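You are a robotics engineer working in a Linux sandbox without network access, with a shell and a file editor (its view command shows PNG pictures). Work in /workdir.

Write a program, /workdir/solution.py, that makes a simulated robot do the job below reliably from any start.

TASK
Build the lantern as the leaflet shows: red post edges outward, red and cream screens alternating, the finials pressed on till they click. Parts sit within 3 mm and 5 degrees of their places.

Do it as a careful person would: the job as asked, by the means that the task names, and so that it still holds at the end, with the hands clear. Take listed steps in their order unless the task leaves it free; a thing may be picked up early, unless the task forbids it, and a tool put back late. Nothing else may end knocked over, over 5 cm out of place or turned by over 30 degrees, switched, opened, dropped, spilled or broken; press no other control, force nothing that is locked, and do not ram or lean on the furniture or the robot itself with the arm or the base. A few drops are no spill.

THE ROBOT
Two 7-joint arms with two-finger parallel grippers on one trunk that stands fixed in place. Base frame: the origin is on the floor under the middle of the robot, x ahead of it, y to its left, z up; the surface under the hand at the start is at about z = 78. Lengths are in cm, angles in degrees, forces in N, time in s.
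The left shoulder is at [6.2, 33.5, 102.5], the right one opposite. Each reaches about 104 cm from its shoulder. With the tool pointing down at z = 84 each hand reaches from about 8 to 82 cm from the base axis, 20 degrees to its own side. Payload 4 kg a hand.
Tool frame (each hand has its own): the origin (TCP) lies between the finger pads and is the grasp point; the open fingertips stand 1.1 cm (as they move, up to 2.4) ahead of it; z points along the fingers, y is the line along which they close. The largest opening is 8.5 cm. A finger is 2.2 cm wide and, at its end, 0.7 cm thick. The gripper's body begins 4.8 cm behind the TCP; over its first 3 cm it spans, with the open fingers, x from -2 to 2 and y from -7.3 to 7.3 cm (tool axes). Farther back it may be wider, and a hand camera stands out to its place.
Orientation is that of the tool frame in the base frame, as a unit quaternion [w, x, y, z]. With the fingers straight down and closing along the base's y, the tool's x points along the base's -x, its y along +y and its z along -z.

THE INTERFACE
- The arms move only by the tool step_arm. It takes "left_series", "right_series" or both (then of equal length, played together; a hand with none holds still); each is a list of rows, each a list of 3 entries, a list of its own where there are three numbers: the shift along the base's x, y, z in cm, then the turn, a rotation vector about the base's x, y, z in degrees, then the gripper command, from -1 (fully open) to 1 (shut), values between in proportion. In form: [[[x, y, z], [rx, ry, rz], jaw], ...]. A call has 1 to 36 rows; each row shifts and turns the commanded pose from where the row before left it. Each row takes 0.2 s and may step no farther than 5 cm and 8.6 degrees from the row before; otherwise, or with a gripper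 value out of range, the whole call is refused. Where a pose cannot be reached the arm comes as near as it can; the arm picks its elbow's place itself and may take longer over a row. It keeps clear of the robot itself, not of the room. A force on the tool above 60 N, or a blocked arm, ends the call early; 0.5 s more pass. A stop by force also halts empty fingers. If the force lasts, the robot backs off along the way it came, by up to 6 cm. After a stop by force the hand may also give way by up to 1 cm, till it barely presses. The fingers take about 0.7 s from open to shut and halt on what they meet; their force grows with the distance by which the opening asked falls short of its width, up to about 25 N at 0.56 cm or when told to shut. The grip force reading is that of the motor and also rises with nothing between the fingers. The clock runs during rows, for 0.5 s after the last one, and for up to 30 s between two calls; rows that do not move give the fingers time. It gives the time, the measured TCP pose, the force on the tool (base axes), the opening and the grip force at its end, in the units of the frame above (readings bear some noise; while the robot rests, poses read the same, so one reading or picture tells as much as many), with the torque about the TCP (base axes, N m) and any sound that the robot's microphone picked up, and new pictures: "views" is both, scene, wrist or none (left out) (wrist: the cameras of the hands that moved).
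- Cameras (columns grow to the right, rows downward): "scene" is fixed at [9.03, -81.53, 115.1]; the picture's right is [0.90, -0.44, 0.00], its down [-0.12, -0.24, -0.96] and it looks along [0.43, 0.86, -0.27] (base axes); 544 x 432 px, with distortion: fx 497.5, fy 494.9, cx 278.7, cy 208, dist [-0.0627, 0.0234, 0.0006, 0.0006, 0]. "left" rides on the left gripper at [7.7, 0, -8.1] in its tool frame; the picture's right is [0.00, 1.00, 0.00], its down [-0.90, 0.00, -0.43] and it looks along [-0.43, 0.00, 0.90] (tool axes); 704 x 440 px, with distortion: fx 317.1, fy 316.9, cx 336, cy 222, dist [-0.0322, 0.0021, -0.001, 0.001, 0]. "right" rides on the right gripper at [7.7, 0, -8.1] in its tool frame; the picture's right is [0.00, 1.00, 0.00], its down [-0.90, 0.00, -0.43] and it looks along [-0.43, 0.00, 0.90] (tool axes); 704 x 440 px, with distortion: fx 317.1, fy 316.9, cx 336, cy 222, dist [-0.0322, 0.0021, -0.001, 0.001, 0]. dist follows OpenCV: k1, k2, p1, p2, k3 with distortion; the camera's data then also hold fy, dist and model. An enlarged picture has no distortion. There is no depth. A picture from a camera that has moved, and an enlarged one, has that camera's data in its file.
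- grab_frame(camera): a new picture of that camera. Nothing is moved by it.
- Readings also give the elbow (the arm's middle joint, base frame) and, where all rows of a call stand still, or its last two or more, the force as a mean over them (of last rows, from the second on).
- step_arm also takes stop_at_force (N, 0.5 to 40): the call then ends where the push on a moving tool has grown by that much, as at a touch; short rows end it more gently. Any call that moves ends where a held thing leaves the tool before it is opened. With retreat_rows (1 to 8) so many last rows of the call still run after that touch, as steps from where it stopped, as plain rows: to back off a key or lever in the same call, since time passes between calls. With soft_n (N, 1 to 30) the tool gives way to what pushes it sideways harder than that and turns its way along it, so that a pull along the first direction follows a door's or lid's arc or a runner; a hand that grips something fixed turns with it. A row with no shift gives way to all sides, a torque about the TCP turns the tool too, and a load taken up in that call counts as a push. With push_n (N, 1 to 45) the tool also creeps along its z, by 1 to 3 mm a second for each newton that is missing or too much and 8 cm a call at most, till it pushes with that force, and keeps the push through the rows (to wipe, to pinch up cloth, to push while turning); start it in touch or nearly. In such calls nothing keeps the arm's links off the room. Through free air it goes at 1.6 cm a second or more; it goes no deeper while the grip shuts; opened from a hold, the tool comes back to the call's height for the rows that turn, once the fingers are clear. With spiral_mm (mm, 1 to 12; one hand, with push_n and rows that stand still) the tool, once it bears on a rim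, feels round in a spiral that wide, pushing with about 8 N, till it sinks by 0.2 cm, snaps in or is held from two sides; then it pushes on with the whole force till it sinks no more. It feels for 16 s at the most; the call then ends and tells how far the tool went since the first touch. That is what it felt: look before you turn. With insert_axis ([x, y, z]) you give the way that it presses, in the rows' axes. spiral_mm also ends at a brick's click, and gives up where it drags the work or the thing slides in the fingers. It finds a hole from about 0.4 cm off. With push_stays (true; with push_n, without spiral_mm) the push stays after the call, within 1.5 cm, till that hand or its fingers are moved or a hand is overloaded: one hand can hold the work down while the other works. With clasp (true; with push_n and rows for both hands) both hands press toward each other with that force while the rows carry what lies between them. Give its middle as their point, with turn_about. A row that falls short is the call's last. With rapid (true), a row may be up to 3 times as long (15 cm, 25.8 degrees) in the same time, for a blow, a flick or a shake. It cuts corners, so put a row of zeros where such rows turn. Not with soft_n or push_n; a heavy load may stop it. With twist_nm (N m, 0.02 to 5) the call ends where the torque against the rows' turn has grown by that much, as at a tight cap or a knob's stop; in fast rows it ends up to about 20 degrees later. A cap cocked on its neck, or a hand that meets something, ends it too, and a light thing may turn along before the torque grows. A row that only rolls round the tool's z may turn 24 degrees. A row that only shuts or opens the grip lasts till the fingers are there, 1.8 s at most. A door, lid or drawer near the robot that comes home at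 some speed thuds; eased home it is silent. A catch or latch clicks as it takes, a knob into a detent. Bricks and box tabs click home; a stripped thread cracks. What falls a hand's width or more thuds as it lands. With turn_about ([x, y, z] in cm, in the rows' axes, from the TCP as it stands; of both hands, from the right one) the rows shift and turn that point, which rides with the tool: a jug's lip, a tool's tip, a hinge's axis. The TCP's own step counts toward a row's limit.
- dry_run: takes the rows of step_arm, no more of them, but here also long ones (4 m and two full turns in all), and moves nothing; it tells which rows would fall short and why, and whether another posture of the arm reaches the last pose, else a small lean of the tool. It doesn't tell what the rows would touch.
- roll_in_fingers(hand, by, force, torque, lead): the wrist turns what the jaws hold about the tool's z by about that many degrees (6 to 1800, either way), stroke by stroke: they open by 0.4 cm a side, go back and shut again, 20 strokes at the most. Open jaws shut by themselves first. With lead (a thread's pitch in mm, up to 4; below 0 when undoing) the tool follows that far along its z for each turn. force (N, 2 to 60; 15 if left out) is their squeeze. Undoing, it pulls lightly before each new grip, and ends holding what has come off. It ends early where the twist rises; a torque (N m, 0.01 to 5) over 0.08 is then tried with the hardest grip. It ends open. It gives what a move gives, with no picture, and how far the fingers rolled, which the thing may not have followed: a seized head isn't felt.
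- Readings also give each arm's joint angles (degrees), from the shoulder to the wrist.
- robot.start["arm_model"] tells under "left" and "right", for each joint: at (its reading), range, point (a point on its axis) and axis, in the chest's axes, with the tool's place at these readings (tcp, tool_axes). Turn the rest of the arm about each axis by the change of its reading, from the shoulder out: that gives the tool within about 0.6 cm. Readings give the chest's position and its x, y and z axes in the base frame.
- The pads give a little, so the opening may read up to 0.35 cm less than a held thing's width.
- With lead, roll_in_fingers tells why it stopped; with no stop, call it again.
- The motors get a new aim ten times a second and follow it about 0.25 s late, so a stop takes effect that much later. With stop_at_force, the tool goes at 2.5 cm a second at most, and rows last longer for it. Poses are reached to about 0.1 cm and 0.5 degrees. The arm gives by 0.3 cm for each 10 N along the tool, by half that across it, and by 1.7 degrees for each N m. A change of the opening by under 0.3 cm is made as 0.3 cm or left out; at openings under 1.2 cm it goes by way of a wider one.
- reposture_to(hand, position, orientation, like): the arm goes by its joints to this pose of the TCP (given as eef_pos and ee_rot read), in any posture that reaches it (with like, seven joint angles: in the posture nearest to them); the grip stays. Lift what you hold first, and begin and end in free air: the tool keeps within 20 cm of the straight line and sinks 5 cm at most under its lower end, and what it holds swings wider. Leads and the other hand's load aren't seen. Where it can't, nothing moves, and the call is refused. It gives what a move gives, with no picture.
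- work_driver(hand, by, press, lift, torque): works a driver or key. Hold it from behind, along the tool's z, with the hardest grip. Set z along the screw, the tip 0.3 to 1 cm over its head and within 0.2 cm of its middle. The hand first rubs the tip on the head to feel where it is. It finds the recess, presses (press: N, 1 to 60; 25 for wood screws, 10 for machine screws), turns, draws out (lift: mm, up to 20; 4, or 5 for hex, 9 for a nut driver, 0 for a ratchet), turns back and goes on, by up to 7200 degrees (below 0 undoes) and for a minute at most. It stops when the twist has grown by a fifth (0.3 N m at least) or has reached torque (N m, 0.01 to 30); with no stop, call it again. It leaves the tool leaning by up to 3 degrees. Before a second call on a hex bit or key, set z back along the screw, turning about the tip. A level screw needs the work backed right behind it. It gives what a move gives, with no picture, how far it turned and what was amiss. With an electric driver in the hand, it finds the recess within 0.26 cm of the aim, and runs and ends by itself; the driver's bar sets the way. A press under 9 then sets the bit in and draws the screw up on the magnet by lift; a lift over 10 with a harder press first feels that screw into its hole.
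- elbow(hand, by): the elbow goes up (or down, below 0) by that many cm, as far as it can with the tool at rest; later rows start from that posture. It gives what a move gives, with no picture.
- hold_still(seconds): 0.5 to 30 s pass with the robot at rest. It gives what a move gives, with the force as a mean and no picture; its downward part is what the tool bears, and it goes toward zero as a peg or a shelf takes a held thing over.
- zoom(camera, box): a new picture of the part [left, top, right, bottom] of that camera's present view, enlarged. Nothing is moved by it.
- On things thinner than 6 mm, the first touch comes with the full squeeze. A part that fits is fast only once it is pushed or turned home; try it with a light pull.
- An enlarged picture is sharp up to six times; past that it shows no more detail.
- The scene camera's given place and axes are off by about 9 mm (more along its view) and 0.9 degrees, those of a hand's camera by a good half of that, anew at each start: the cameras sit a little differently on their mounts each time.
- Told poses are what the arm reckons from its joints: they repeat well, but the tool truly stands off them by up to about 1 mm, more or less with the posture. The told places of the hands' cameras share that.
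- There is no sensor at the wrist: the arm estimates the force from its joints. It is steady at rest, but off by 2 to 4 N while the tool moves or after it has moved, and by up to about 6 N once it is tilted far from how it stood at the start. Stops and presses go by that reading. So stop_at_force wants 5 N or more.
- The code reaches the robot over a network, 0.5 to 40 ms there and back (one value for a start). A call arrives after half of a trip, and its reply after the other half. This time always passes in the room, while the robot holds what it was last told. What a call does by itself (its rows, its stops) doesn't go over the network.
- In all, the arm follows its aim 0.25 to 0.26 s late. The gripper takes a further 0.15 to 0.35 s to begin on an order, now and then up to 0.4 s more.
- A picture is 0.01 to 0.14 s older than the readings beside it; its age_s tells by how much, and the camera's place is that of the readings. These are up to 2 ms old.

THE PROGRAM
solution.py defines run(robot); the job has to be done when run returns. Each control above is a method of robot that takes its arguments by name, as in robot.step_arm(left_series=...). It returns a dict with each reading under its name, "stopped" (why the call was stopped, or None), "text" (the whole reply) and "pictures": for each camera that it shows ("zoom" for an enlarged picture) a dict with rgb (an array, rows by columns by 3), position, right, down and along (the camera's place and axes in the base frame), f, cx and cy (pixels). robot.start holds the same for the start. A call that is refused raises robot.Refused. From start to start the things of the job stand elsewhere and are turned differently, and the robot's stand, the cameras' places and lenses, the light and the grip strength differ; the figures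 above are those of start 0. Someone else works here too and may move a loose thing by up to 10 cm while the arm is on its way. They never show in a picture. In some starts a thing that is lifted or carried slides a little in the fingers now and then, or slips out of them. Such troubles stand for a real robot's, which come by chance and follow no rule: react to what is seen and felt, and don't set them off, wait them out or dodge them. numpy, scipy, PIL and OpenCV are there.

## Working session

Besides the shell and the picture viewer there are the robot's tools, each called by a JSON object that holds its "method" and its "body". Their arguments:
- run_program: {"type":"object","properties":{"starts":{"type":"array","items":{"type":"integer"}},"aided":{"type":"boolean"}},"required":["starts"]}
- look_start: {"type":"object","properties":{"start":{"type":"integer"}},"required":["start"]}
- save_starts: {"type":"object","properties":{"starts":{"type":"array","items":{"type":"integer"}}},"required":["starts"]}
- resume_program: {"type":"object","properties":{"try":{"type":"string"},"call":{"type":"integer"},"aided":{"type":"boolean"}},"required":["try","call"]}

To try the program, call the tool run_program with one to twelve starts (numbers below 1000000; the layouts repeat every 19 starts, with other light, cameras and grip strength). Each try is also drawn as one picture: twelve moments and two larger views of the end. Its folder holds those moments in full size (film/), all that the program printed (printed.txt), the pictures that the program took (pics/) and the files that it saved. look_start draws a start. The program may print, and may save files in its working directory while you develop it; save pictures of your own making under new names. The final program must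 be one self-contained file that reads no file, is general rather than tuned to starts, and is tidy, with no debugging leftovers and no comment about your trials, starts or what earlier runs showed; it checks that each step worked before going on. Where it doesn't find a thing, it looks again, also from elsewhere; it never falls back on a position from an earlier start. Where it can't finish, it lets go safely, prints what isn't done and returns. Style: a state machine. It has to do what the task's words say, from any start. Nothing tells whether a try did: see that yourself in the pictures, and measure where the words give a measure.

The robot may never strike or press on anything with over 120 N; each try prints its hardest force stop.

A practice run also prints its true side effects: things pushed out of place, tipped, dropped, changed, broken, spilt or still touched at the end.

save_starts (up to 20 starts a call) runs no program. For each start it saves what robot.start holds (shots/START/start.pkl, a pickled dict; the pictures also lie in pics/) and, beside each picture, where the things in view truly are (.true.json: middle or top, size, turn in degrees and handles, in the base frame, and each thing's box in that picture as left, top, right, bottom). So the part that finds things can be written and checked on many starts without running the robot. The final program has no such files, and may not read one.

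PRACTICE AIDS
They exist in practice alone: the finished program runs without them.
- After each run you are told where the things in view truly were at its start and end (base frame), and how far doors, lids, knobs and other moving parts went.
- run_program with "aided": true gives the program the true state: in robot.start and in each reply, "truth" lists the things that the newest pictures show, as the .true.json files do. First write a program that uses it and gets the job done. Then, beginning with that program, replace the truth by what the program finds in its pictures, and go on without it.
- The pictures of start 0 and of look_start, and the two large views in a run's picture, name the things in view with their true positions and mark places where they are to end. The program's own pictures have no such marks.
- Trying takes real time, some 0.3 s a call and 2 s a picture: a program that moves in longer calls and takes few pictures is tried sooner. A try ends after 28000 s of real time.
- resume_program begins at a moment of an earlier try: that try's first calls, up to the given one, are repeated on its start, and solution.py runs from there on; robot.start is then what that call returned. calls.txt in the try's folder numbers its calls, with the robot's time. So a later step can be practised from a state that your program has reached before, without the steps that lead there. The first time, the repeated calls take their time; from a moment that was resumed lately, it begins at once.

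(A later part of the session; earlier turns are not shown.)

```bash
cd /workdir; cat src/d_arm.py src/g_plan.py
```

```text
# ---------------------------------------------------------------------------------- arms

UPPER_ARM, FOREARM, WRIST = 42.1, 31.4, 30.95
NEAREST, FARTHEST = 26.0, 73.0      # the wrist from the shoulder
APART = 21.0                        # the wrist from the other arm's column
MARGIN = 2.0                        # room left round things on the way
STAND_OFF = 7.0                     # how far back from a grasp the hand looks
ROW_SHIFT, ROW_TURN, ROWS = 4.5, 8.2, 36


class Setback(Exception):
    """Something did not go as planned."""


class Rig:
    """The robot and its newest readings."""

    def __init__(self, robot):
        self.robot, self.reading, self.clicks = robot, robot.start, 0

    def call(self, name, **arguments):
        try:
            reply = getattr(self.robot, name)(**arguments)
        except self.robot.Refused as refusal:
            raise Setback(f"{name} was refused: {refusal}") from refusal
        if "left_eef_pos" in reply:
            self.reading = reply
        heard = [line for line in reply["text"].splitlines() if "heard" in line]
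        self.clicks += any("snap" in line or "click" in line for line in heard)
        return reply


def blend(start, goal, way_round=0):
    """The poses from start to goal, as a function of the share of the way.

    The fingers' direction swings the short way; the roll about them may go the long way round.
    """
    def parts(pose):
        swung = swing(-UP, pose.axis)
        return rotvec_of(swung), azimuth(swung.T @ -pose.R[:, 0])

    (swing0, yaw0), (swing1, yaw1) = parts(start), parts(goal)
    roll = wrap(yaw1 - yaw0)
    roll -= way_round * math.copysign(360, roll)

    def at(share):
        axes = turn(swing0 + share * (swing1 - swing0)) @ tool_axes(yaw0 + share * roll)
        return Pose(start.p + share * (goal.p - start.p), axes)

    return at, math.hypot(roll, norm(swing1 - swing0))


def leg(start, goal, way_round=0, stride=2.0):
    """Poses from start (left out) to goal, near enough together to be checked."""
    at, angle = blend(start, goal, way_round)
    count = max(1, math.ceil(norm(goal.p - start.p) / stride), math.ceil(angle / 7.5))
    return [at((k + 1) / count) for k in range(count)]


def paced(start, poses):
    """The same way as rows the arm can take, easing in and out."""
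    poses = [start] + poses
    lengths = [max(norm(b.p - a.p) / ROW_SHIFT, a.angle_to(b) / ROW_TURN, 1e-6) for a, b in zip(poses, poses[1:])]
    marks = np.r_[0, np.cumsum(lengths)]
    for count in itertools.count(1):
        speeds = np.minimum(1, 0.4 * np.minimum(np.arange(count) + 1, count - np.arange(count)))
        if speeds.sum() >= marks[-1]:
            break
    rows = []
    for mark in np.cumsum(speeds) / speeds.sum() * marks[-1]:
        k = min(np.searchsorted(marks, mark), len(lengths)) - 1
        rows.append(blend(poses[k], poses[k + 1])[0]((mark - marks[k]) / lengths[k]))
    return rows


def rows_through(start, legs):
    """Rows along the legs, with a row of rest at each corner."""
    rows = []
    for poses in legs:
        last = rows[-1] if rows else start
        if len(poses) > 1 or norm(poses[0].p - last.p) > 0.03 or last.angle_to(poses[0]) > 0.2:
            rows += paced(last, poses) + poses[-1:]
    return rows or legs[-1]


class Arm:
    """One arm with its gripper and camera."""

    def __init__(self, rig, side):
        self.rig, self.side = rig, side
        self.sign = 1 if side == "left" else -1
        start = rig.reading
        chest = Pose(start["chest position"], np.transpose(start["chest axes"]))
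        column, shoulder = start["arm_model"][side]["point"][:2]
        self.shoulder = chest @ [column[0], column[1], shoulder[2]]
        picture = start["pictures"][side]
        self.lens = self.pose.inv() @ picture["position"]
        self.gaze = self.pose.R.T @ picture["along"]
        self.aim = self.pose        # the pose asked for
        self.mount = Pose()         # correction of the camera's told place
        self.wood = None            # the trays' colour in this camera
        self.gap = OPEN             # the opening asked for
        self.load = None            # the thing held, in the tool frame
        self.grasp = None           # how it was taken
        self.width = 0.0            # the opening on it
        self.dropped = None         # a part that slipped out, as it was last known
        self.latest = None          # the newest whole picture
        self.rest = Pose(self.shoulder + vec(33, 8 * self.sign, 8), tool_axes(-60 * self.sign + 180))

    def read(self, name):
        return self.rig.reading[f"{self.side}_{name}"]

    @property
    def pose(self):
        w, x, y, z = self.read("ee_rot")
        return Pose(self.read("eef_pos"), Rotation.from_quat([x, y, z, w]).as_matrix())

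    @property
    def held(self):
        return self.load.at(self.pose @ self.load.pose)

    def balls(self, gap=None):
        if self.load:
            return np.vstack([hand_balls(self.width), self.load.balls])
        return hand_balls(max(self.gap, gap or 0))

    # kinematics

    def joints(self, poses):
        """The joint angles with the elbow on top, and the wrist's distance from the shoulder."""
        def angle(a, b, about):
            return np.degrees(np.arctan2((np.cross(a, b) * about).sum(-1), (a * b).sum(-1)))

        axes = np.array([pose.R for pose in poses])
        fingers = axes[:, :, 2]
        to_wrist = np.array([pose.p for pose in poses]) - WRIST * fingers - self.shoulder
        line, span = unit(to_wrist), np.clip(norm(to_wrist), 12, 73.4)[:, None]
        hinge = unit(np.cross(UP, line))
        foot = (UPPER_ARM ** 2 - FOREARM ** 2 + span ** 2) / (2 * span)
        upper = unit(foot * line + np.sqrt(UPPER_ARM ** 2 - foot ** 2) * np.cross(line, hinge))
        fore = unit(span * line - UPPER_ARM * upper)
        bend = unit(np.cross(fore, fingers))
        angles = np.column_stack([-np.degrees(np.arctan2(line[:, 1], line[:, 0])), angle(UP, upper, hinge),
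                                  0 * line[:, 0], angle(upper, fore, hinge), angle(hinge, bend, fore),
                                  angle(fore, fingers, bend), angle(bend, -axes[:, :, 1], fingers)])
        angles[:, ::2] *= self.sign
        return angles, norm(to_wrist)

    def strain(self, poses, moving=False):
        """0 for easy poses, 1 at the edge of what the arm can do.  A way is followed from
        the present joint angles on, so that no wrist joint is wound past its end."""
        angles, span = self.joints(poses)
        rolls = angles[:, [4, 6]]
        if moving:
            rolls = np.unwrap(rolls, period=360, axis=0)
            rolls += 360 * np.round((np.array(self.read("joint angles"))[[4, 6]] - rolls[0]) / 360)
        wrists = np.array([pose.p - WRIST * pose.axis for pose in poses])
        apart = norm(wrists[:, :2] - self.shoulder[:2] * [1, -1])
        shares = [(APART + 6 - apart) / 6, (NEAREST + 5 - span) / 5, (span - FARTHEST + 7) / 7,
                  (np.abs(rolls[:, 0]) - 115) / 40, (45 - angles[:, 5]) / 25, (angles[:, 5] - 104) / 11,
                  (np.abs(rolls[:, 1]) - 125) / 70]
        return np.maximum(np.max(shares, axis=0), 0)

    def within_reach(self, pose):
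        """The pose, leaned outward if it is too far or shifted outward if it is too near."""
        to_wrist = pose.p - WRIST * pose.axis - self.shoulder
        if norm(to_wrist) > FARTHEST - 1:
            outward = pose.p - self.shoulder
            cosine = (outward @ outward + WRIST ** 2 - (FARTHEST - 1) ** 2) / (2 * norm(outward) * WRIST)
            lean = angle_between(pose.axis, outward) - math.degrees(math.acos(min(cosine, 1)))
            return pose.turned(turn(unit(np.cross(pose.axis, outward)) * lean), pose.p)
        level = norm(to_wrist[:2])
        least = math.sqrt(max((NEAREST + 2) ** 2 - to_wrist[2] ** 2, 15 ** 2))
        return pose.shifted(np.r_[to_wrist[:2], 0] / level * max(least - level, 0))

    # motion

    def rows(self, start, poses):
        """Rows through the poses, as finely as the arm takes them, and the pose where they end."""
        rows, jaw = [], float(np.clip(1 - 2 * self.gap / OPEN, -1, 1))
        for pose in poses:
            shift, spin = (pose.p - start.p).round(2), rotvec_of(pose.R @ start.R.T).round(1)
            start = Pose(start.p + shift, turn(spin) @ start.R)
            rows.append([shift.tolist(), spin.tolist(), jaw])
        return rows, start

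    def follow(self, poses, **options):
        """Goes through the poses, a row each; tells whether something stopped it."""
        if norm(poses[0].p - self.aim.p) > ROW_SHIFT or poses[0].angle_to(self.aim) > ROW_TURN:
            poses = paced(self.aim, poses[:1]) + poses[1:]
        for first in range(0, len(poses), ROWS):
            rows, end = self.rows(self.aim, poses[first:first + ROWS])
            held = self.load and self.held
            stopped = self.rig.call("step_arm", **{f"{self.side}_series": rows}, **options)["stopped"]
            far, pressing = norm(end.p - self.pose.p) > 0.25, norm(self.read("wrist_force")) > 3
            self.aim = blend(self.pose, end)[0](0 if stopped else 0.85 if not far else 1 if pressing else 0.5)
            self.check_load(held)
            if stopped:
                return True
        return False

    def check_load(self, held):
        if self.load and self.read("opening") < min(0.6 * self.width, 0.4):
            self.dropped, self.load = held, None
            raise Setback("the part slipped out of the fingers")

    def arrive(self, rows):
        goal = rows[-1]
        for _ in range(2):
            if self.follow(rows):
                raise Setback(f"the {self.side} hand was stopped on its way")
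            if norm(self.pose.p - goal.p) < 0.8 and self.pose.angle_to(goal) < 4:
                return
            if norm(self.read("wrist_force")) > 10 or norm(self.pose.p - goal.p) > 3:
                break
            self.aim, rows = self.pose, rows_through(self.pose, [leg(self.pose, goal)])
        raise Setback(f"the {self.side} hand fell short")

    def move(self, *goals):
        """Short straight moves through room known to be free."""
        self.arrive(rows_through(self.pose, [leg(a, b) for a, b in zip([self.pose, *goals], goals)]))

    def back_off(self):
        """Draws the fingers back along themselves, as far as the arm can."""
        goal = self.within_reach(self.pose.backed(STAND_OFF))
        if self.follow(rows_through(self.pose, [leg(self.pose, goal)])):
            raise Setback(f"the {self.side} hand was stopped as it backed off")

    def feel(self, goal, force, careful=(0.0, 1.0), pace=0.2):
        """Goes straight toward the goal till it meets that force, in rows of that pace over its
        first and last stretch; gives the distance left."""
        start = self.aim if norm(self.aim.p - self.pose.p) < 0.25 else self.pose
        at, length = blend(start, goal)[0], max(norm(goal.p - start.p), 1e-3)
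        marks = [0.0]
        while marks[-1] < length:
            fast = min(1.0, length - careful[1] - marks[-1]) if marks[-1] >= careful[0] else 0
            marks.append(marks[-1] + max(pace, fast))
        self.follow([at(min(mark / length, 1)) for mark in marks[1:]], stop_at_force=force)
        return float((goal.p - self.pose.p) @ (goal.p - start.p)) / length

    def set_gap(self, gap):
        """Moves the fingers alone; gives the opening they come to."""
        if norm(self.aim.p - self.pose.p) > 0.25:
            self.follow([self.pose])
        self.gap = min(gap, OPEN)
        self.follow([self.aim])
        return self.read("opening")

    def let_go(self, gap):
        self.load = None
        self.set_gap(gap)

    def ways(self, goal, balls, obstacles):
        """Ways to the goal that keep clear of the obstacles, lowest first, as lists of legs.

        A part that could hang lower in the fingers is given room for that too.
        """
        start, sag = self.pose, self.grasp.sag if self.load else 0
        sagged = np.vstack([balls, self.load.at(self.load.pose.backed(sag)).balls]) if sag else balls
        room = np.minimum(clearance(balls, [start, goal], obstacles), MARGIN) - 0.2
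        ease = max(1.0, *(self.strain([start, goal]) + 0.05))
        for rise, way_round in itertools.product((None, 0, 3, 6, 9, 13, 17, 22, 28)[bool(sag):], (0, 1)):
            if rise is None:
                legs = [leg(start, goal, way_round)]
                from_ends = np.array([[norm(pose.p - end.p) for end in (start, goal)] for pose in legs[0]])
                needs = [np.minimum((room + 0.3 * from_ends).min(1), MARGIN - 0.2)]
            else:
                height = max(start.p[2], goal.p[2]) + rise
                corners = [start, start.raised(height - start.p[2]), goal.raised(height - goal.p[2]), goal]
                legs = [leg(a, b, way) for a, b, way in zip(corners, corners[1:], (0, way_round, 0))]
                needs = [min(room[0], 0.6), MARGIN - 0.2, min(room[1], 0.6)]
            legs = [[self.within_reach(pose) for pose in poses] for poses in legs]
            legs[-1][-1] = goal
            strain = self.strain([start] + sum(legs, []), moving=True)
            if strain[1:].max() <= max(ease, strain[0] + 0.05) and all(
                    np.all(clearance(body, poses, obstacles) >= need)
                    for body, poses, need in zip((balls, sagged, balls), legs, needs)):
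                yield legs

    def travel(self, goal, obstacles, gap=None):
        """Goes to the goal round the obstacles, bringing empty fingers to that opening."""
        if norm(goal.p - self.pose.p) < 0.15 and goal.angle_to(self.pose) < 0.6 and gap in (None, self.gap):
            return
        for attempt in range(2):
            for legs in itertools.islice(self.ways(goal, self.balls(gap), obstacles), 3):
                rows = rows_through(self.pose, legs)
                if self.can_follow(rows):
                    self.gap = self.gap if gap is None else gap
                    self.arrive(rows)
                    return
            if attempt == 0:
                self.unwind(obstacles)
        raise Setback(f"the {self.side} arm finds no way there")

    def can_follow(self, poses):
        stride = math.ceil(len(poses) / ROWS)
        rows = self.rows(self.pose, poses[::-stride][::-1])[0]
        return "fall short" not in self.rig.call("dry_run", **{f"{self.side}_series": rows})["text"]

    def is_wound(self):
        """Whether the elbow has wandered far from the top."""
        actual = np.array(self.read("joint angles"))
        plain = self.joints([self.pose])[0][0]
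        return abs(actual[2]) > 110 or np.abs(wrap(actual - plain)[4:]).max() > 22

    def unwind(self, obstacles):
        """Rises into free air and takes the posture with the elbow on top; where that is refused,
        does it at the resting place, where the upper arm stands upright."""
        for rise in range(0, 40, 4):
            high = self.within_reach(self.pose.raised(rise))
            if clearance(self.balls(), [high], obstacles, 12)[0] >= 10:
                break
        if rise:
            self.move(high)
        upright = self.within_reach(Pose(high.p, swing(high.axis, -UP) @ high.R))
        try:
            self.reposture(upright)
        except Setback:
            resting = Pose([*self.rest.p[:2], max(high.p[2], self.rest.p[2])], upright.R)
            self.follow(paced(self.pose, [self.within_reach(pose) for pose in leg(self.pose, resting)]))
            self.reposture(resting)

    def reposture(self, pose):
        goals = [pose.turned(turn([0, 0, yaw]), pose.p) for yaw in (0, 30, -30, 60, -60)]
        held = self.load and self.held
        for goal in sorted(goals, key=lambda each: round(self.strain([each])[0], 1)):
            x, y, z, w = Rotation.from_matrix(goal.R).as_quat().tolist()
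            with contextlib.suppress(Setback):
                self.rig.call("reposture_to", hand=self.side, position=goal.p.tolist(), orientation=[w, x, y, z],
                              like=self.joints([goal])[0][0].tolist())
                break
        else:
            raise Setback(f"the {self.side} arm can't change its posture")
        self.aim = self.pose
        self.check_load(held)

    # camera

    def view_of(self, picture):
        return View(picture, self.pose, self.read("opening"), self.lens, self.mount)

    def look(self):
        self.latest = self.view_of(self.rig.call("grab_frame", camera=self.side)["pictures"][self.side])
        return self.latest

    def gauge(self, views, rough=False):
        """Corrects the camera's place on the hand by how the open pads show in the views."""
        mount = mount_by_pads(views, Pose() if rough else self.mount, rough)
        if mount is None:
            raise Setback(f"the {self.side} camera does not show its fingers clearly")
        self.mount = mount
        for view in views:
            view.remount(mount)

    def zoom(self, point, size):
        """An enlarged picture, size cm high, round the point."""
        moved = self.latest is None or norm(self.latest.tool.p - self.pose.p) > 0.1
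        whole = self.look() if moved or self.latest.tool.angle_to(self.pose) > 0.3 else self.latest
        high = np.clip(size * whole.scale(point), whole.size[1] / 6, whole.size[1])
        half = whole.size * high / whole.size[1] / 2
        centre = np.clip(whole.project(point), half, whole.size - half)
        left, top, right, bottom = box = [int(value) for value in np.r_[centre - half, centre + half]]
        picture = self.rig.call("zoom", camera=self.side, box=box)["pictures"]["zoom"]
        return self.view_of({**picture, "rgb": exposed_like(picture["rgb"], whole.rgb[top:bottom, left:right])})

    def see_load(self, taken, views, aside, others, falls):
        """Measures how the part has slid in the fingers since it was taken; gives its fall.

        The hand's own views show a slide sideways; a fall is judged only with views from aside.
        """
        closing = self.pose.R[:, 1]
        level = unit(np.cross(UP, closing))
        pads = Pose(self.pose @ [0, 0, fingertip(self.width) - 1], np.column_stack([level, closing, np.cross(level, closing)]))
        held, others = taken.at(self.pose @ taken.pose), [*others, Thing(fingers_shape(self.width), self.pose)]
        blurs = {**dict.fromkeys(views, 0.06), **dict.fromkeys(aside, 0.13)}
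        if aside:
            held, fall = find_slip(held, blurs, others, pads, falls, self.grasp.sag)
        else:
            fall = min(falls, key=falls.get)
            held = held.at(held.pose.shifted(fall * pads.axis))
        if fall < 0.7:
            blurs = dict.fromkeys(views, 0.06)
        steps = slides(np.arange(-0.95, 0.96, 0.05))
        step = steps[np.argmax(slide_merits(held, blurs, others, pads, steps) - oddness(steps[:, 0]))]
        held = fit(held.at(held.pose.nudged(step, pads)), views, (0.015, 0.05, 0.015, 0.2, 0.05, 0.5), others, pads)[0]
        steps = slides(np.arange(-0.12, 0.125, 0.01))
        merits = slide_merits(held, dict.fromkeys(views, 0.025), others, pads, steps)
        self.load = held.at(self.pose.inv() @ held.pose.nudged(steps[np.argmax(merits - 3 * steps[:, 0] ** 2)], pads))
        return fall

    def sees(self, pose, points, others):
        """The share of the points that the camera would show from that pose of the tool."""
        eye, blocks = pose @ self.lens, [Thing(fingers_shape(self.width if self.load else self.gap), pose), *others]
        if self.load:
            blocks.append(self.load.at(pose @ self.load.pose))
        seen = unit(points - eye) @ (pose.R @ self.gaze) > math.cos(math.radians(32))
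        for thing in blocks:
            seen &= ~thing.hides(points, eye, 0.1 if thing not in others else -0.05)
        return seen.mean()

    def facing(self, point, distance, yaw, tilt):
        """The tool's pose with the camera that far from the point and looking at it."""
        axes = tool_axes(yaw, tilt)
        return Pose(point - axes @ (distance * self.gaze + self.lens), axes)


# ------------------------------------------------------------------------- choosing poses

BARRED = 100.0          # the cost of what cannot be done
LAY_PLACES = [(x, y) for x in (-18, -14.5, -11) for y in (-8.3, -5.2, 14.5)] + [(-14.5, 1), (-14.5, 6), (-6, 15)]


def effort(arm, *series):
    """For each index, the cost of the hardest of the series' poses."""
    strain = np.max([arm.strain(poses) for poses in series], axis=0)
    return strain ** 2 + BARRED * (strain > 1)


def crowding(gaps, least, ample):
    return 2 * ramp(gaps, ample, least) + BARRED * (gaps < least)


def vantage(arm, point, distance, obstacles, tilts=(-25, -12), yaws=range(0, 360, 20)):
    """An easy pose from which the camera shows the point and what lies round it."""
    poses = [arm.within_reach(arm.facing(point, distance, yaw, tilt)) for yaw in yaws for tilt in tilts]
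    costs = effort(arm, poses) + crowding(clearance(arm.balls(), poses, obstacles), 1.0, 3.0)
    around = patch(point, 6, point[2] + 2)
    costs += [arm.pose.angle_to(pose) / 150 + 2 * (1 - arm.sees(pose, around, [])) for pose in poses]
    return poses[costs.argmin()] if costs.min() < BARRED else None


def lookout(arm, place, obstacles):
    """A pose beside the lantern from which the camera sees it nearly from the side."""
    poses = [arm.facing(place + 11 * UP, distance, -yaw * arm.sign, tilt)
             for distance, yaw, tilt in itertools.product((43, 47, 39), (75, 85, 65, 95, 50), (40, 30))]
    costs = effort(arm, poses) + crowding(clearance(arm.balls(OPEN), poses, obstacles), 1.0, 3.0)
    return poses[np.argmin(costs + np.linspace(0, 0.3, len(poses)))]


def taking_cost(arm, part, grasp, obstacles, least=0.06):
    kind, pick = KIND_OF[part.shape], part.pose @ grasp.tool
    way = [pick] + [arm.within_reach(pick.backed(back)) for back in (1.2, kind.gate, STAND_OFF)]
    cost = grasp.cost + effort(arm, [pick], way[-1:])[0]
    if cost >= BARRED:
        return cost
    closing = np.vstack([hand_balls(grasp.gap), hand_balls(grasp.width)])
    tight = min(clearance(closing, [pick], obstacles)[0], clearance(hand_balls(grasp.gap), way, [*obstacles, part]).min())
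    roomy = clearance(hand_balls(grasp.gap), [pose.raised(0.5) for pose in way], obstacles).min()
    hidden = 1 - arm.sees(way[-1], patch(kind.focus(part)[0], 0.6, kind.focus(part)[0][2]), obstacles)
    return cost + BARRED * (tight < least) + 2 * ramp(roomy, 0.6, 0) + 3 * hidden


def placings(arm, kind, goal, load, gap, obstacles):
    """The tool's poses that put a part held in that way at the goal, and their costs."""
    poses = [goal.spun(yaw) @ load.inv() for yaw in range(0, 360, kind.symmetry)]
    low = [pose.raised(max(kind.release, 0)) for pose in poses]
    gaps = np.minimum(*(clearance(hand_balls(gap), each, obstacles)
                        for each in (low, [pose.backed(kind.gate) for pose in low])))
    return poses, effort(arm, poses, [pose.raised(kind.hover - kind.sag) for pose in poses]) + crowding(gaps, 0.05, 0.5)


def best_take(arm, parts, obstacles, goal=None, detour=6.0):
    """The cost, part and grasp of the easiest take, for setting the part at the goal if one is
    given; detour is the cost of having to lay it down and take it again."""
    options = [(detour if goal and not grasp.direct else 0, part, grasp)
               for part in parts for grasp in KIND_OF[part.shape].grasps(part)]
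    best = (BARRED, None, None)
    for cost, part, grasp in sorted(options, key=lambda option: option[0] + option[2].cost):
        if cost + grasp.cost >= best[0]:
            break
        others = [other for other in obstacles if other is not part]
        cost += taking_cost(arm, part, grasp, others)
        if goal and grasp.direct and cost < best[0]:
            cost += placings(arm, KIND_OF[part.shape], goal, grasp.tool.inv(), grasp.gap, others)[1].min()
        if cost < best[0]:
            best = (cost, part, grasp)
    return best


def lay_place(arm, grasp, was, bench, obstacles, later):
    """Where to put the round part in the hand down, so that it is easy to take among the later obstacles."""
    kind, lying, best = KIND_OF[was.shape], was.lying, (BARRED, None)
    for place, direction in itertools.product(LAY_PLACES, range(0, 360, 45)):
        centre = bench.trays["left"].pose @ [*place, 0]
        centre[2] = bench.floor_at(centre) + (kind.radius if lying else kind.waist)
        part = kind.resting(centre, direction if lying else None)
        part = part if lying else part.at(part.pose.spun(direction))
        if norm(part.middle - was.middle) < 2 or clearance(part.balls, [Pose(0.5 * UP)], [*obstacles, *later])[0] < 0.4:
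            continue
        cost = taking_cost(arm, part, grasp, obstacles)
        if cost < best[0]:
            cost += min(taking_cost(arm, part, each, later) for each in kind.grasps(part) if each.direct)
        if cost < best[0]:
            best = (cost, part)
    return best[1]


def base_place(bench, arms):
    """The nearest pose of the base in which both arms reach all of the lantern."""
    def overreach(point):
        return max(norm((point - arms[side].shoulder)[:2]) - most for side, most in (("left", 58.5), ("right", 55.0)))

    base = bench.base
    if overreach(base.pose.p) <= 0:
        return base.pose
    edge = (bench.trays["left"].pose @ [POST_BOARD[0, 0], POST_BOARD[0, 1], 0])[0]
    poses = [base.pose.shifted(vec(x, y, 0)) for x in np.arange(0, -30, -0.5) for y in np.arange(-10, 10.1, 0.5)]
    poses = [pose for pose in poses if overreach(pose.p) < -1.2 and pose.p[0] > edge + 2]
    for pose in sorted(poses, key=lambda pose: norm(pose.p - base.pose.p)):
        rims = np.array([each @ BASE.balls[:, :3] for each in [base.pose, *leg(base.pose, pose)]])
        room = np.min([tray.distance(rims).min(1) for tray in bench.trays.values()], axis=0)
        if room.min() >= min(room[0], 1.0):
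            return pose
    return base.pose
```

```bash
cd /workdir; cat src/c_vision.py
```

```text
# -------------------------------------------------------------------------------- vision

class View:
    """A picture of a hand camera, with the hand's pose and the correction of the mount."""

    def __init__(self, picture, tool, opening, lens, mount):
        self.rgb = np.float32(picture["rgb"])
        self.smooth = cv2.GaussianBlur(self.rgb, (0, 0), 0.8)
        self.size = vec(self.rgb.shape[1], self.rgb.shape[0])
        self.focal = vec(picture["f"], picture.get("fy", picture["f"]))
        self.centre = vec(picture["cx"], picture["cy"]) - 0.5
        self.dist = np.array(picture.get("dist", np.zeros(5)), float)
        left, _, right = np.linalg.svd(np.column_stack([picture[k] for k in ("right", "down", "along")]))
        self.told = Pose(tool @ lens, left @ right)
        self.tool = tool
        self.fingers = [Thing(fingers_shape(opening), tool)]
        self.remount(mount)

    def remount(self, mount):
        self.camera = self.tool @ mount @ self.tool.inv() @ self.told
        self.eye = self.camera.p

    def of_hand(self, mount):
        """The same view in the tool's frame, for looking at the fingers themselves."""
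        view = copy.copy(self)
        view.told, view.tool, view.fingers = self.tool.inv() @ self.told, Pose(), []
        view.remount(mount)
        return view

    def project(self, points):
        local = self.camera.inv() @ points
        depth = np.maximum(local[..., 2], 0.5)
        x, y = np.clip(local[..., 0] / depth, -2, 2), np.clip(local[..., 1] / depth, -2, 2)
        k1, k2, p1, p2, k3 = self.dist
        r2 = x * x + y * y
        gain = 1 + r2 * (k1 + r2 * (k2 + r2 * k3))
        bent = np.stack([x * gain + 2 * p1 * x * y + p2 * (r2 + 2 * x * x),
                         y * gain + p1 * (r2 + 2 * y * y) + 2 * p2 * x * y], -1)
        return np.where(local[..., 2:] > 0.5, bent * self.focal + self.centre, -1e4)

    def contains(self, pixels, margin=2.0):
        return np.all((pixels > margin) & (pixels < self.size - 1 - margin), axis=-1)

    def shows(self, points, others=()):
        """Which points are in the picture and not behind the fingers or the other things."""
        seen = self.contains(self.project(points))
        for other in [*self.fingers, *others]:
            seen &= ~other.hides(points, self.eye, 0.08 if other in self.fingers else -0.03)
        return seen

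    def sample(self, pixels, image=None):
        grid = np.float32(pixels).reshape(len(pixels), -1, 2)
        image = self.smooth if image is None else image
        values = cv2.remap(image, grid, None, cv2.INTER_LINEAR, borderMode=cv2.BORDER_REPLICATE)
        return values.reshape(*pixels.shape[:-1], 3)

    def colours(self, points, others=()):
        """The colours at those of the points that it shows."""
        points = points[self.shows(points, others)]
        return self.sample(self.project(points)) if len(points) else np.zeros((0, 3))

    def scale(self, point):
        """Pixels to the cm at that point."""
        return self.focal[0] / norm(point - self.eye)


def exposed_like(rgb, model):
    """The picture with the levels of another that shows the same."""
    own, wanted = (np.percentile(each, (3, 25, 50, 75, 97)) for each in (rgb, model))
    return np.interp(rgb, [0, *own, 255], [0, *wanted, 255])


class Trace:
    """The colour steps across a thing's visible edges in one view."""

    def __init__(self, thing, view, others, reach):
        scale = view.scale(thing.middle)
        eye = thing.pose.inv() @ view.eye
        points, tangents = thing.shape.outline(eye, max(3.0 / scale, 0.08))
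        points, tangents = thing.pose @ points, tangents @ thing.pose.R.T
        seen = view.shows(points, others)
        if thing.shape is not FINIAL:
            seen &= ~thing.hides(points, view.eye, -0.03)
        points, tangents = points[seen], tangents[seen]
        self.view, self.points, self.scale = view, points, scale
        if not len(points):
            return
        pixels = view.project(points)
        along = unit(view.project(points + 0.01 * tangents) - pixels)
        self.pixels, self.normals = pixels, along[:, ::-1] * [1, -1]
        self.rates = np.stack([((view.project(points + 0.01 * e) - pixels) * self.normals).sum(1)
                               for e in np.eye(3)], 1) / 0.01
        self.half = int(np.clip(reach * scale, 4, 120))
        offsets = np.arange(-self.half - 1, self.half + 2)
        line = pixels[:, None] + offsets[:, None] * self.normals[:, None]
        colours = sum(view.sample(line + shift * along[:, None]) for shift in (-1.2, 0, 1.2)) / 3
        self.steps = norm(colours[:, 2:] - colours[:, :-2])
        self.contrast = self.steps / (6 + 0.04 * colours[:, 1:-1].mean(-1))
        self.evidence = self.contrast ** 2 / (1 + self.contrast ** 2)
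        self.peaks = np.zeros_like(self.steps, bool)
        self.peaks[:, 1:-1] = (self.steps[:, 1:-1] > self.steps[:, :-2]) & (self.steps[:, 1:-1] >= self.steps[:, 2:])

    def jacobian(self, frame, pivot):
        """Pixels across the edges for each cm and degree of motion in that frame."""
        lever = np.cross(self.points - pivot, self.rates)
        return np.hstack([self.rates @ frame, np.radians(lever @ frame)])

    def nearest(self, spread):
        """For each point, the offset of the likeliest edge and the trust in it."""
        offsets = np.arange(-self.half, self.half + 1)
        liking = self.peaks * self.evidence * np.exp(-0.5 * (offsets / spread) ** 2)
        best = np.clip(liking.argmax(1), 1, len(offsets) - 2)
        rows = np.arange(len(best))
        before, at, after = (self.steps[rows, best + k] for k in (-1, 0, 1))
        fine = np.clip(0.5 * (before - after) / np.minimum(before - 2 * at + after, -1e-6), -0.5, 0.5)
        return offsets[best] + fine, self.evidence[rows, best] * self.peaks[rows, best]


def traces_of(thing, views, others, reach):
    traces = [Trace(thing, view, others, reach) for view in views]
    return [trace for trace in traces if len(trace.points) >= 6]


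def agreement(thing, views, others=()):
    """The share of its visible outline along which the pictures show an edge."""
    hits = []
    for trace in traces_of(thing, views, others, 0):
        tolerance = max(1.0, 0.04 * trace.scale)
        offsets, trust = trace.nearest(tolerance)
        hits.append(trust * (np.abs(offsets) < 1.3 * tolerance))
    return float(np.concatenate(hits).mean()) if hits else 0.0


class Fit:
    """Moves a thing onto its edges in the views.

    slack is how far it may be off: three shifts and three turns in the frame, by default its own.
    """

    def __init__(self, thing, views, slack, others=(), frame=None):
        self.thing, self.views, self.others = thing, views, others
        self.slack = np.maximum(np.array(slack, float), 1e-4)
        self.start, self.frame, self.step = thing.pose, frame or thing.pose, np.zeros(6)
        radius = norm(thing.corners - self.frame.p).max()
        self.reach = self.slack[:3].max() + radius * math.radians(self.slack[3:].max())
        self.random = np.random.default_rng(0)
        self.score = 0.0

    def advance(self, step):
        self.step = self.step + step
        self.thing = self.thing.at(self.start.nudged(self.step, self.frame))

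    def jacobian(self, trace):
        return trace.jacobian(self.frame.R, self.frame @ self.step[:3])

    def search(self, share):
        """Takes the best of many poses within that share of the slack."""
        tries = self.random.normal(size=(1500, 6)) * self.slack * share
        tries[0] = 0
        merit, count = np.zeros(len(tries)), 0
        for trace in traces_of(self.thing, self.views, self.others, 2.5 * self.reach * share):
            blur = max(0.7, 0.12 * self.reach * share * trace.scale)
            ridge = ndimage.maximum_filter1d(trace.evidence * trace.peaks, int(blur) | 1, axis=1)
            ridge = ndimage.gaussian_filter1d(ridge, blur / 2 + 0.4, axis=1)
            some = np.arange(0, len(ridge), 1 + len(ridge) // 250)
            columns = np.rint(self.jacobian(trace)[some] @ tries.T).astype(int) + trace.half
            merit += ridge[some[:, None], np.clip(columns, 0, 2 * trace.half)].sum(0)
            count += len(some)
        merit = merit / max(count, 1) - 0.003 * (((self.step + tries) / self.slack) ** 2).sum(1)
        self.advance(tries[merit.argmax()])
        self.score = merit.max()
        return self

    def polish(self):
        """Narrows the search, then settles by least squares; the score is the agreement."""
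        self.search(0.45).search(0.2)
        for spread in (0.15, 0.1, 0.06, 0.04, 0.04):
            system, pull = np.diag(self.slack ** -2.0), -self.step / self.slack ** 2
            for trace in traces_of(self.thing, self.views, self.others, 3 * spread):
                offsets, weights = weighted_offsets(trace, spread)
                jacobian = self.jacobian(trace)
                system += jacobian.T @ (weights[:, None] * jacobian)
                pull += jacobian.T @ (weights * offsets)
            self.advance(np.linalg.solve(system, pull))
        self.score = agreement(self.thing, self.views, self.others)
        return self


def best_fit(fits, keep=3):
    """Of several first guesses, the thing that agrees best with the views, and its agreement."""
    hopeful = sorted((each.search(1.0) for each in fits), key=lambda each: -each.score)[:keep]
    best = max((each.polish() for each in hopeful), key=lambda each: each.score)
    return best.thing, best.score


def fit(thing, views, slack, others=(), frame=None):
    return best_fit([Fit(thing, views, slack, others, frame)])


def slides(sideways, down=(0,)):
    """A grid of ways in which a part may slide between the pads, as steps in the pads' frame."""
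    return np.array([(x, 0, z, 0, 0, 0) for x in sideways for z in down], float)


def oddness(sideways):
    """What speaks against so much of a slide before any picture is seen."""
    return 0.1 * (1 - np.exp(-0.5 * (sideways / 0.14) ** 2)) + 0.1 * sideways ** 2


def slide_merits(thing, blurs, others, pads, steps):
    """How well the views, each good to its blur, show a held part after each of the steps.

    Only edges that such steps shift count, strong ones most, and each view has about the same
    say however few of them it shows.
    """
    merits = np.zeros(len(steps))
    reach = 0.3 + np.abs(steps).max(0)[:3] @ [1, 0, 0.5]
    for trace in traces_of(thing, list(blurs), others, reach):
        jacobian = trace.jacobian(pads.R, pads.p)
        telling, misleading = norm(jacobian[:, [0, 2]]) / trace.scale, jacobian[:, 1] / trace.scale
        weights = np.minimum(2 * telling, 1) ** 2 * telling ** 2 / (telling ** 2 + 0.1 * misleading ** 2 + 1e-9)
        some = np.flatnonzero(weights > 0.05)
        some = some[::1 + len(some) // 120]
        if len(some):
            blur = max(1.0, blurs[trace.view] * trace.scale)
            bell = -0.5 * (np.arange(-int(2.5 * blur), int(2.5 * blur) + 1) / blur) ** 2
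            strength = (trace.peaks * trace.contrast ** 2 / (9 + trace.contrast ** 2))[some]
            ridge = np.exp(ndimage.grey_dilation(np.log(strength + 1e-4), structure=bell[None], mode="constant", cval=-9))
            columns = np.clip(np.rint(jacobian[some] @ steps.T).astype(int) + trace.half, 0, 2 * trace.half)
            merits += weights[some] @ np.take_along_axis(ridge, columns, 1) / (weights[some].sum() + 3)
    return merits


def find_slip(thing, blurs, others, pads, falls, deepest):
    """Where a held part has slid to, and how far down that is.

    falls are the likely ones, each with what speaks against it.  Any other fall has to show
    much better than all of those.
    """
    local = slides(np.arange(-0.9, 0.91, 0.05), np.arange(-0.5, 0.49, 0.1))
    finds = []
    for middle in np.arange(-0.5, deepest + 0.6):
        anchor, down = thing.pose.shifted(middle * pads.axis), middle + local[:, 2]
        merits = slide_merits(thing.at(anchor), blurs, others, pads, local) - oddness(local[:, 0])
        finds.append((merits.max() - 0.14, anchor.nudged(local[merits.argmax()], pads), down[merits.argmax()]))
        for fall, doubt in falls.items():
            like = np.where(np.abs(down - fall) < 0.6, merits - doubt, -9)
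            finds.append((like.max(), thing.pose.shifted(fall * pads.axis), fall))
    _, pose, fall = max(finds, key=lambda each: each[0])
    return thing.at(pose), fall


def sweep(thing, view, others):
    """Slides and turns an upright thing over the table; gives it at the places where the view
    shows its edges best."""
    cell, count = 0.5, 24
    light = cv2.GaussianBlur(np.log(view.rgb + 12), (0, 0), max(0.8, 0.3 * cell * view.scale(thing.middle)))
    down, right = (slope.mean(-1) for slope in np.gradient(light, axis=(0, 1)))
    slope = np.float32(np.stack([right, down, 0 * down], -1) / np.hypot(np.hypot(right, down), 0.03)[..., None])
    shifts = np.array([(x, y, 0) for x, y in itertools.product(cell * np.arange(-count, count + 1), repeat=2)])
    yaws, scores = np.arange(-30, 30, 3), []
    for yaw in yaws:
        turned = thing.at(thing.pose.spun(yaw))
        points, tangents = thing.shape.outline(turned.pose.inv() @ view.eye, 0.6)
        points, tangents = turned.pose @ points, tangents @ turned.pose.R.T
        some = np.flatnonzero(~turned.hides(points, view.eye, -0.03))
        some = some[::1 + len(some) // 220]
        places = points[some] + shifts[:, None]
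        pixels = view.project(places)
        along = unit(view.project(places + 0.05 * tangents[some]) - pixels)
        found = view.sample(pixels, slope)
        across = np.abs(found[..., 0] * along[..., 1] - found[..., 1] * along[..., 0])
        lengthwise = np.abs((found[..., :2] * along).sum(-1))
        scores.append(((across - lengthwise) * view.contains(pixels)).mean(1))
    best = np.max(scores, axis=0).reshape(2 * count + 1, -1)
    peaks = np.flatnonzero(best == ndimage.maximum_filter(best, 3))
    finds = [thing.at(thing.pose.spun(yaws[np.argmax(scores, axis=0)[k]]).shifted(shifts[k]))
             for k in peaks[np.argsort(-best.ravel()[peaks])]]
    return [find for find in finds if all(other.distance(find.pose.p) > 7 for other in others)][:6]


def weighted_offsets(trace, spread):
    """Offsets to the nearest edges, and weights that discount those beyond the spread."""
    spread = max(1.0, spread * trace.scale)
    offsets, trust = trace.nearest(spread)
    noise = max(1.0, 0.04 * trace.scale)
    return offsets, trust / (1 + (offsets / spread) ** 2) ** 2 / noise ** 2 * min(1.0, 40 / len(offsets))


def mount_by_pads(views, mount, rough=False):
    """Shifts the camera's mount so that the open pads show where they are; None if they don't show."""
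    own = [view.of_hand(mount) for view in views]
    lattice = np.array(list(itertools.product(range(-4, 5), repeat=3)))
    starts = 0.5 * lattice[norm(lattice / [2.4, 2.4, 4.2]) <= rough] @ own[0].camera.R.T
    slack = vec(1, 1, 1, 0, 0, 0) * (0.2 if rough else 0.06)
    pads, score = best_fit([Fit(Thing(PADS, Pose(start)), own, slack) for start in starts], 5)
    return pads.pose.inv() @ mount if score > 0.6 else None


def mount_by_target(thing, views, others, mount):
    """Turns the camera's mount about the pads so that views from several sides agree on a flat thing.

    The thing is first fitted in each view alone; those fits lead the joint one to the right edges.
    """
    slack = vec(2, 2, 0.1, 0.02, 0.02, 5, 0.01, 0.005, 0.01, 0.5, 0.5, 0.5)
    start, first, step = thing.pose, mount, np.zeros(12)
    pads = Pose(Thing(PADS, Pose()).middle)
    alone = {view: view.camera.inv() @ fit(thing, [view], (0.6, 0.6, 0.3, 0.5, 0.5, 1.2), others)[0].pose
             for view in views}
    for stage, spread in enumerate((1.0, 0.4, 0.2, 0.1, 0.1, 0.06, 0.04, 0.04)):
        system, pull = np.diag(slack ** -2.0), -step / slack ** 2
        for trace in traces_of(thing, views, others, 3 * spread):
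            view = trace.view
            if stage < 4:
                pixels = view.project(view.camera @ alone[view] @ thing.pose.inv() @ trace.points)
                offsets = ((pixels - trace.pixels) * trace.normals).sum(1)
                weights = 40 / len(offsets) / (1 + (offsets / (spread * trace.scale)) ** 2) ** 2
            else:
                offsets, weights = weighted_offsets(trace, spread)
            jacobian = np.hstack([trace.jacobian(thing.pose.R, thing.pose.p),
                                  -trace.jacobian(view.tool.R, view.tool @ pads.p)])
            system += jacobian.T @ (weights[:, None] * jacobian)
            pull += jacobian.T @ (weights * offsets)
        step = step + np.linalg.solve(system, pull)
        thing, mount = thing.at(start.nudged(step[:6], start)), first.nudged(step[6:], pads)
        for view in views:
            view.remount(mount)
    return mount


def at_height(eye, points, height):
    """Where the sight lines through the points come to that height."""
    return eye + (points - eye) * (height - eye[2]) / (points[..., 2:] - eye[2])


class Plan:
    """A view redrawn from straight above, true for things at one height."""

    def __init__(self, view, height, low, high, cell, others=()):
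        self.low, self.cell, self.height, self.eye = np.array(low, float), cell, height, view.eye
        x, y = np.meshgrid(np.arange(low[0], high[0], cell), np.arange(low[1], high[1], cell))
        points = np.stack([x, y, np.full_like(x, height)], -1)
        self.points = points.reshape(-1, 3)
        self.valid = view.shows(self.points, others).reshape(x.shape)
        blur = max(0.6, 0.4 * cell * view.scale(points.mean((0, 1))))
        self.rgb = view.sample(view.project(points), cv2.GaussianBlur(view.rgb, (0, 0), blur))

    def point(self, row, column):
        return np.r_[self.low + self.cell * vec(column, row), self.height]

    def behind(self, thing):
        """The cells whose sight lines meet the thing before the table."""
        return thing.hides(at_height(self.eye, self.points, TABLE_Z), self.eye, 0.1).reshape(self.valid.shape)

    def cover(self, thing):
        """The cells that the first of a thing's round surfaces covers."""
        mask = np.zeros(self.valid.shape, np.uint8)
        for cone in cones(thing.shape.profiles[0][0]):
            cells = (at_height(self.eye, thing.pose @ cone, self.height)[:, :2] - self.low) / self.cell
            cv2.fillConvexPoly(mask, cv2.convexHull(np.int32(np.rint(16 * cells))), 255, cv2.LINE_AA, 4)
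        return np.clip(np.float32(mask) / 127.5 - 1, 0, 1)

    def overlap(self, thing, likeness, reach):
        """Slides a round thing by up to so many cells over a map of what looks like it; gives it
        where it covers that best and leaves least of it over around itself, and how well."""
        inside = self.cover(thing)
        around = cv2.dilate(inside, cv2.getStructuringElement(cv2.MORPH_ELLIPSE, (11, 11))) - inside

        def under(values, mask):
            return cv2.matchTemplate(np.pad(np.float32(values * self.valid), reach), mask, cv2.TM_CCORR)

        score = under(likeness, inside) / (np.maximum(under(1, inside), 0.7 * inside.sum()) + under(likeness, around))
        row, column = np.unravel_index(score.argmax(), score.shape)
        return thing.at(thing.pose.shifted(self.cell * vec(column - reach, row - reach, 0))), float(score.max())

    def match(self, loops, yaws):
        """The best flat pose for outlines that are light on their left, and its score."""
        light = cv2.GaussianBlur(np.log(self.rgb[..., 1] + 12), (0, 0), 0.7)
        slope = np.stack(np.gradient(light)[::-1], -1)
        slope *= (ndimage.binary_erosion(self.valid, iterations=2) / np.hypot(norm(slope), 0.07))[..., None]
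        points, normals = [], []
        for corners in loops:
            for a, b in zip(corners, np.roll(corners, -1, 0)):
                count = max(2, round(norm(b - a) / self.cell))
                points.append(a + np.outer((np.arange(count) + 0.5) / count, b - a))
                normals.append(np.tile(unit(b - a)[::-1] * [-1, 1], (count, 1)))
        points, normals = np.vstack(points), np.vstack(normals)
        half = int(norm(points).max() / self.cell) + 2
        best = (-1.0, None)
        for yaw in yaws:
            cells = np.rint(placed(points, yaw) / self.cell).astype(int) + half
            kernel = np.zeros((2 * half + 1, 2 * half + 1, 2))
            np.add.at(kernel, (cells[:, 1], cells[:, 0]), placed(normals, yaw) / len(points))
            score = sum(cv2.filter2D(np.float64(slope[..., k]), -1, kernel[..., k], borderType=cv2.BORDER_CONSTANT)
                        for k in (0, 1))
            if score.max() > best[0]:
                best = (score.max(), Pose.flat(self.point(*np.unravel_index(score.argmax(), score.shape)), yaw))
        return best[1], best[0]
```

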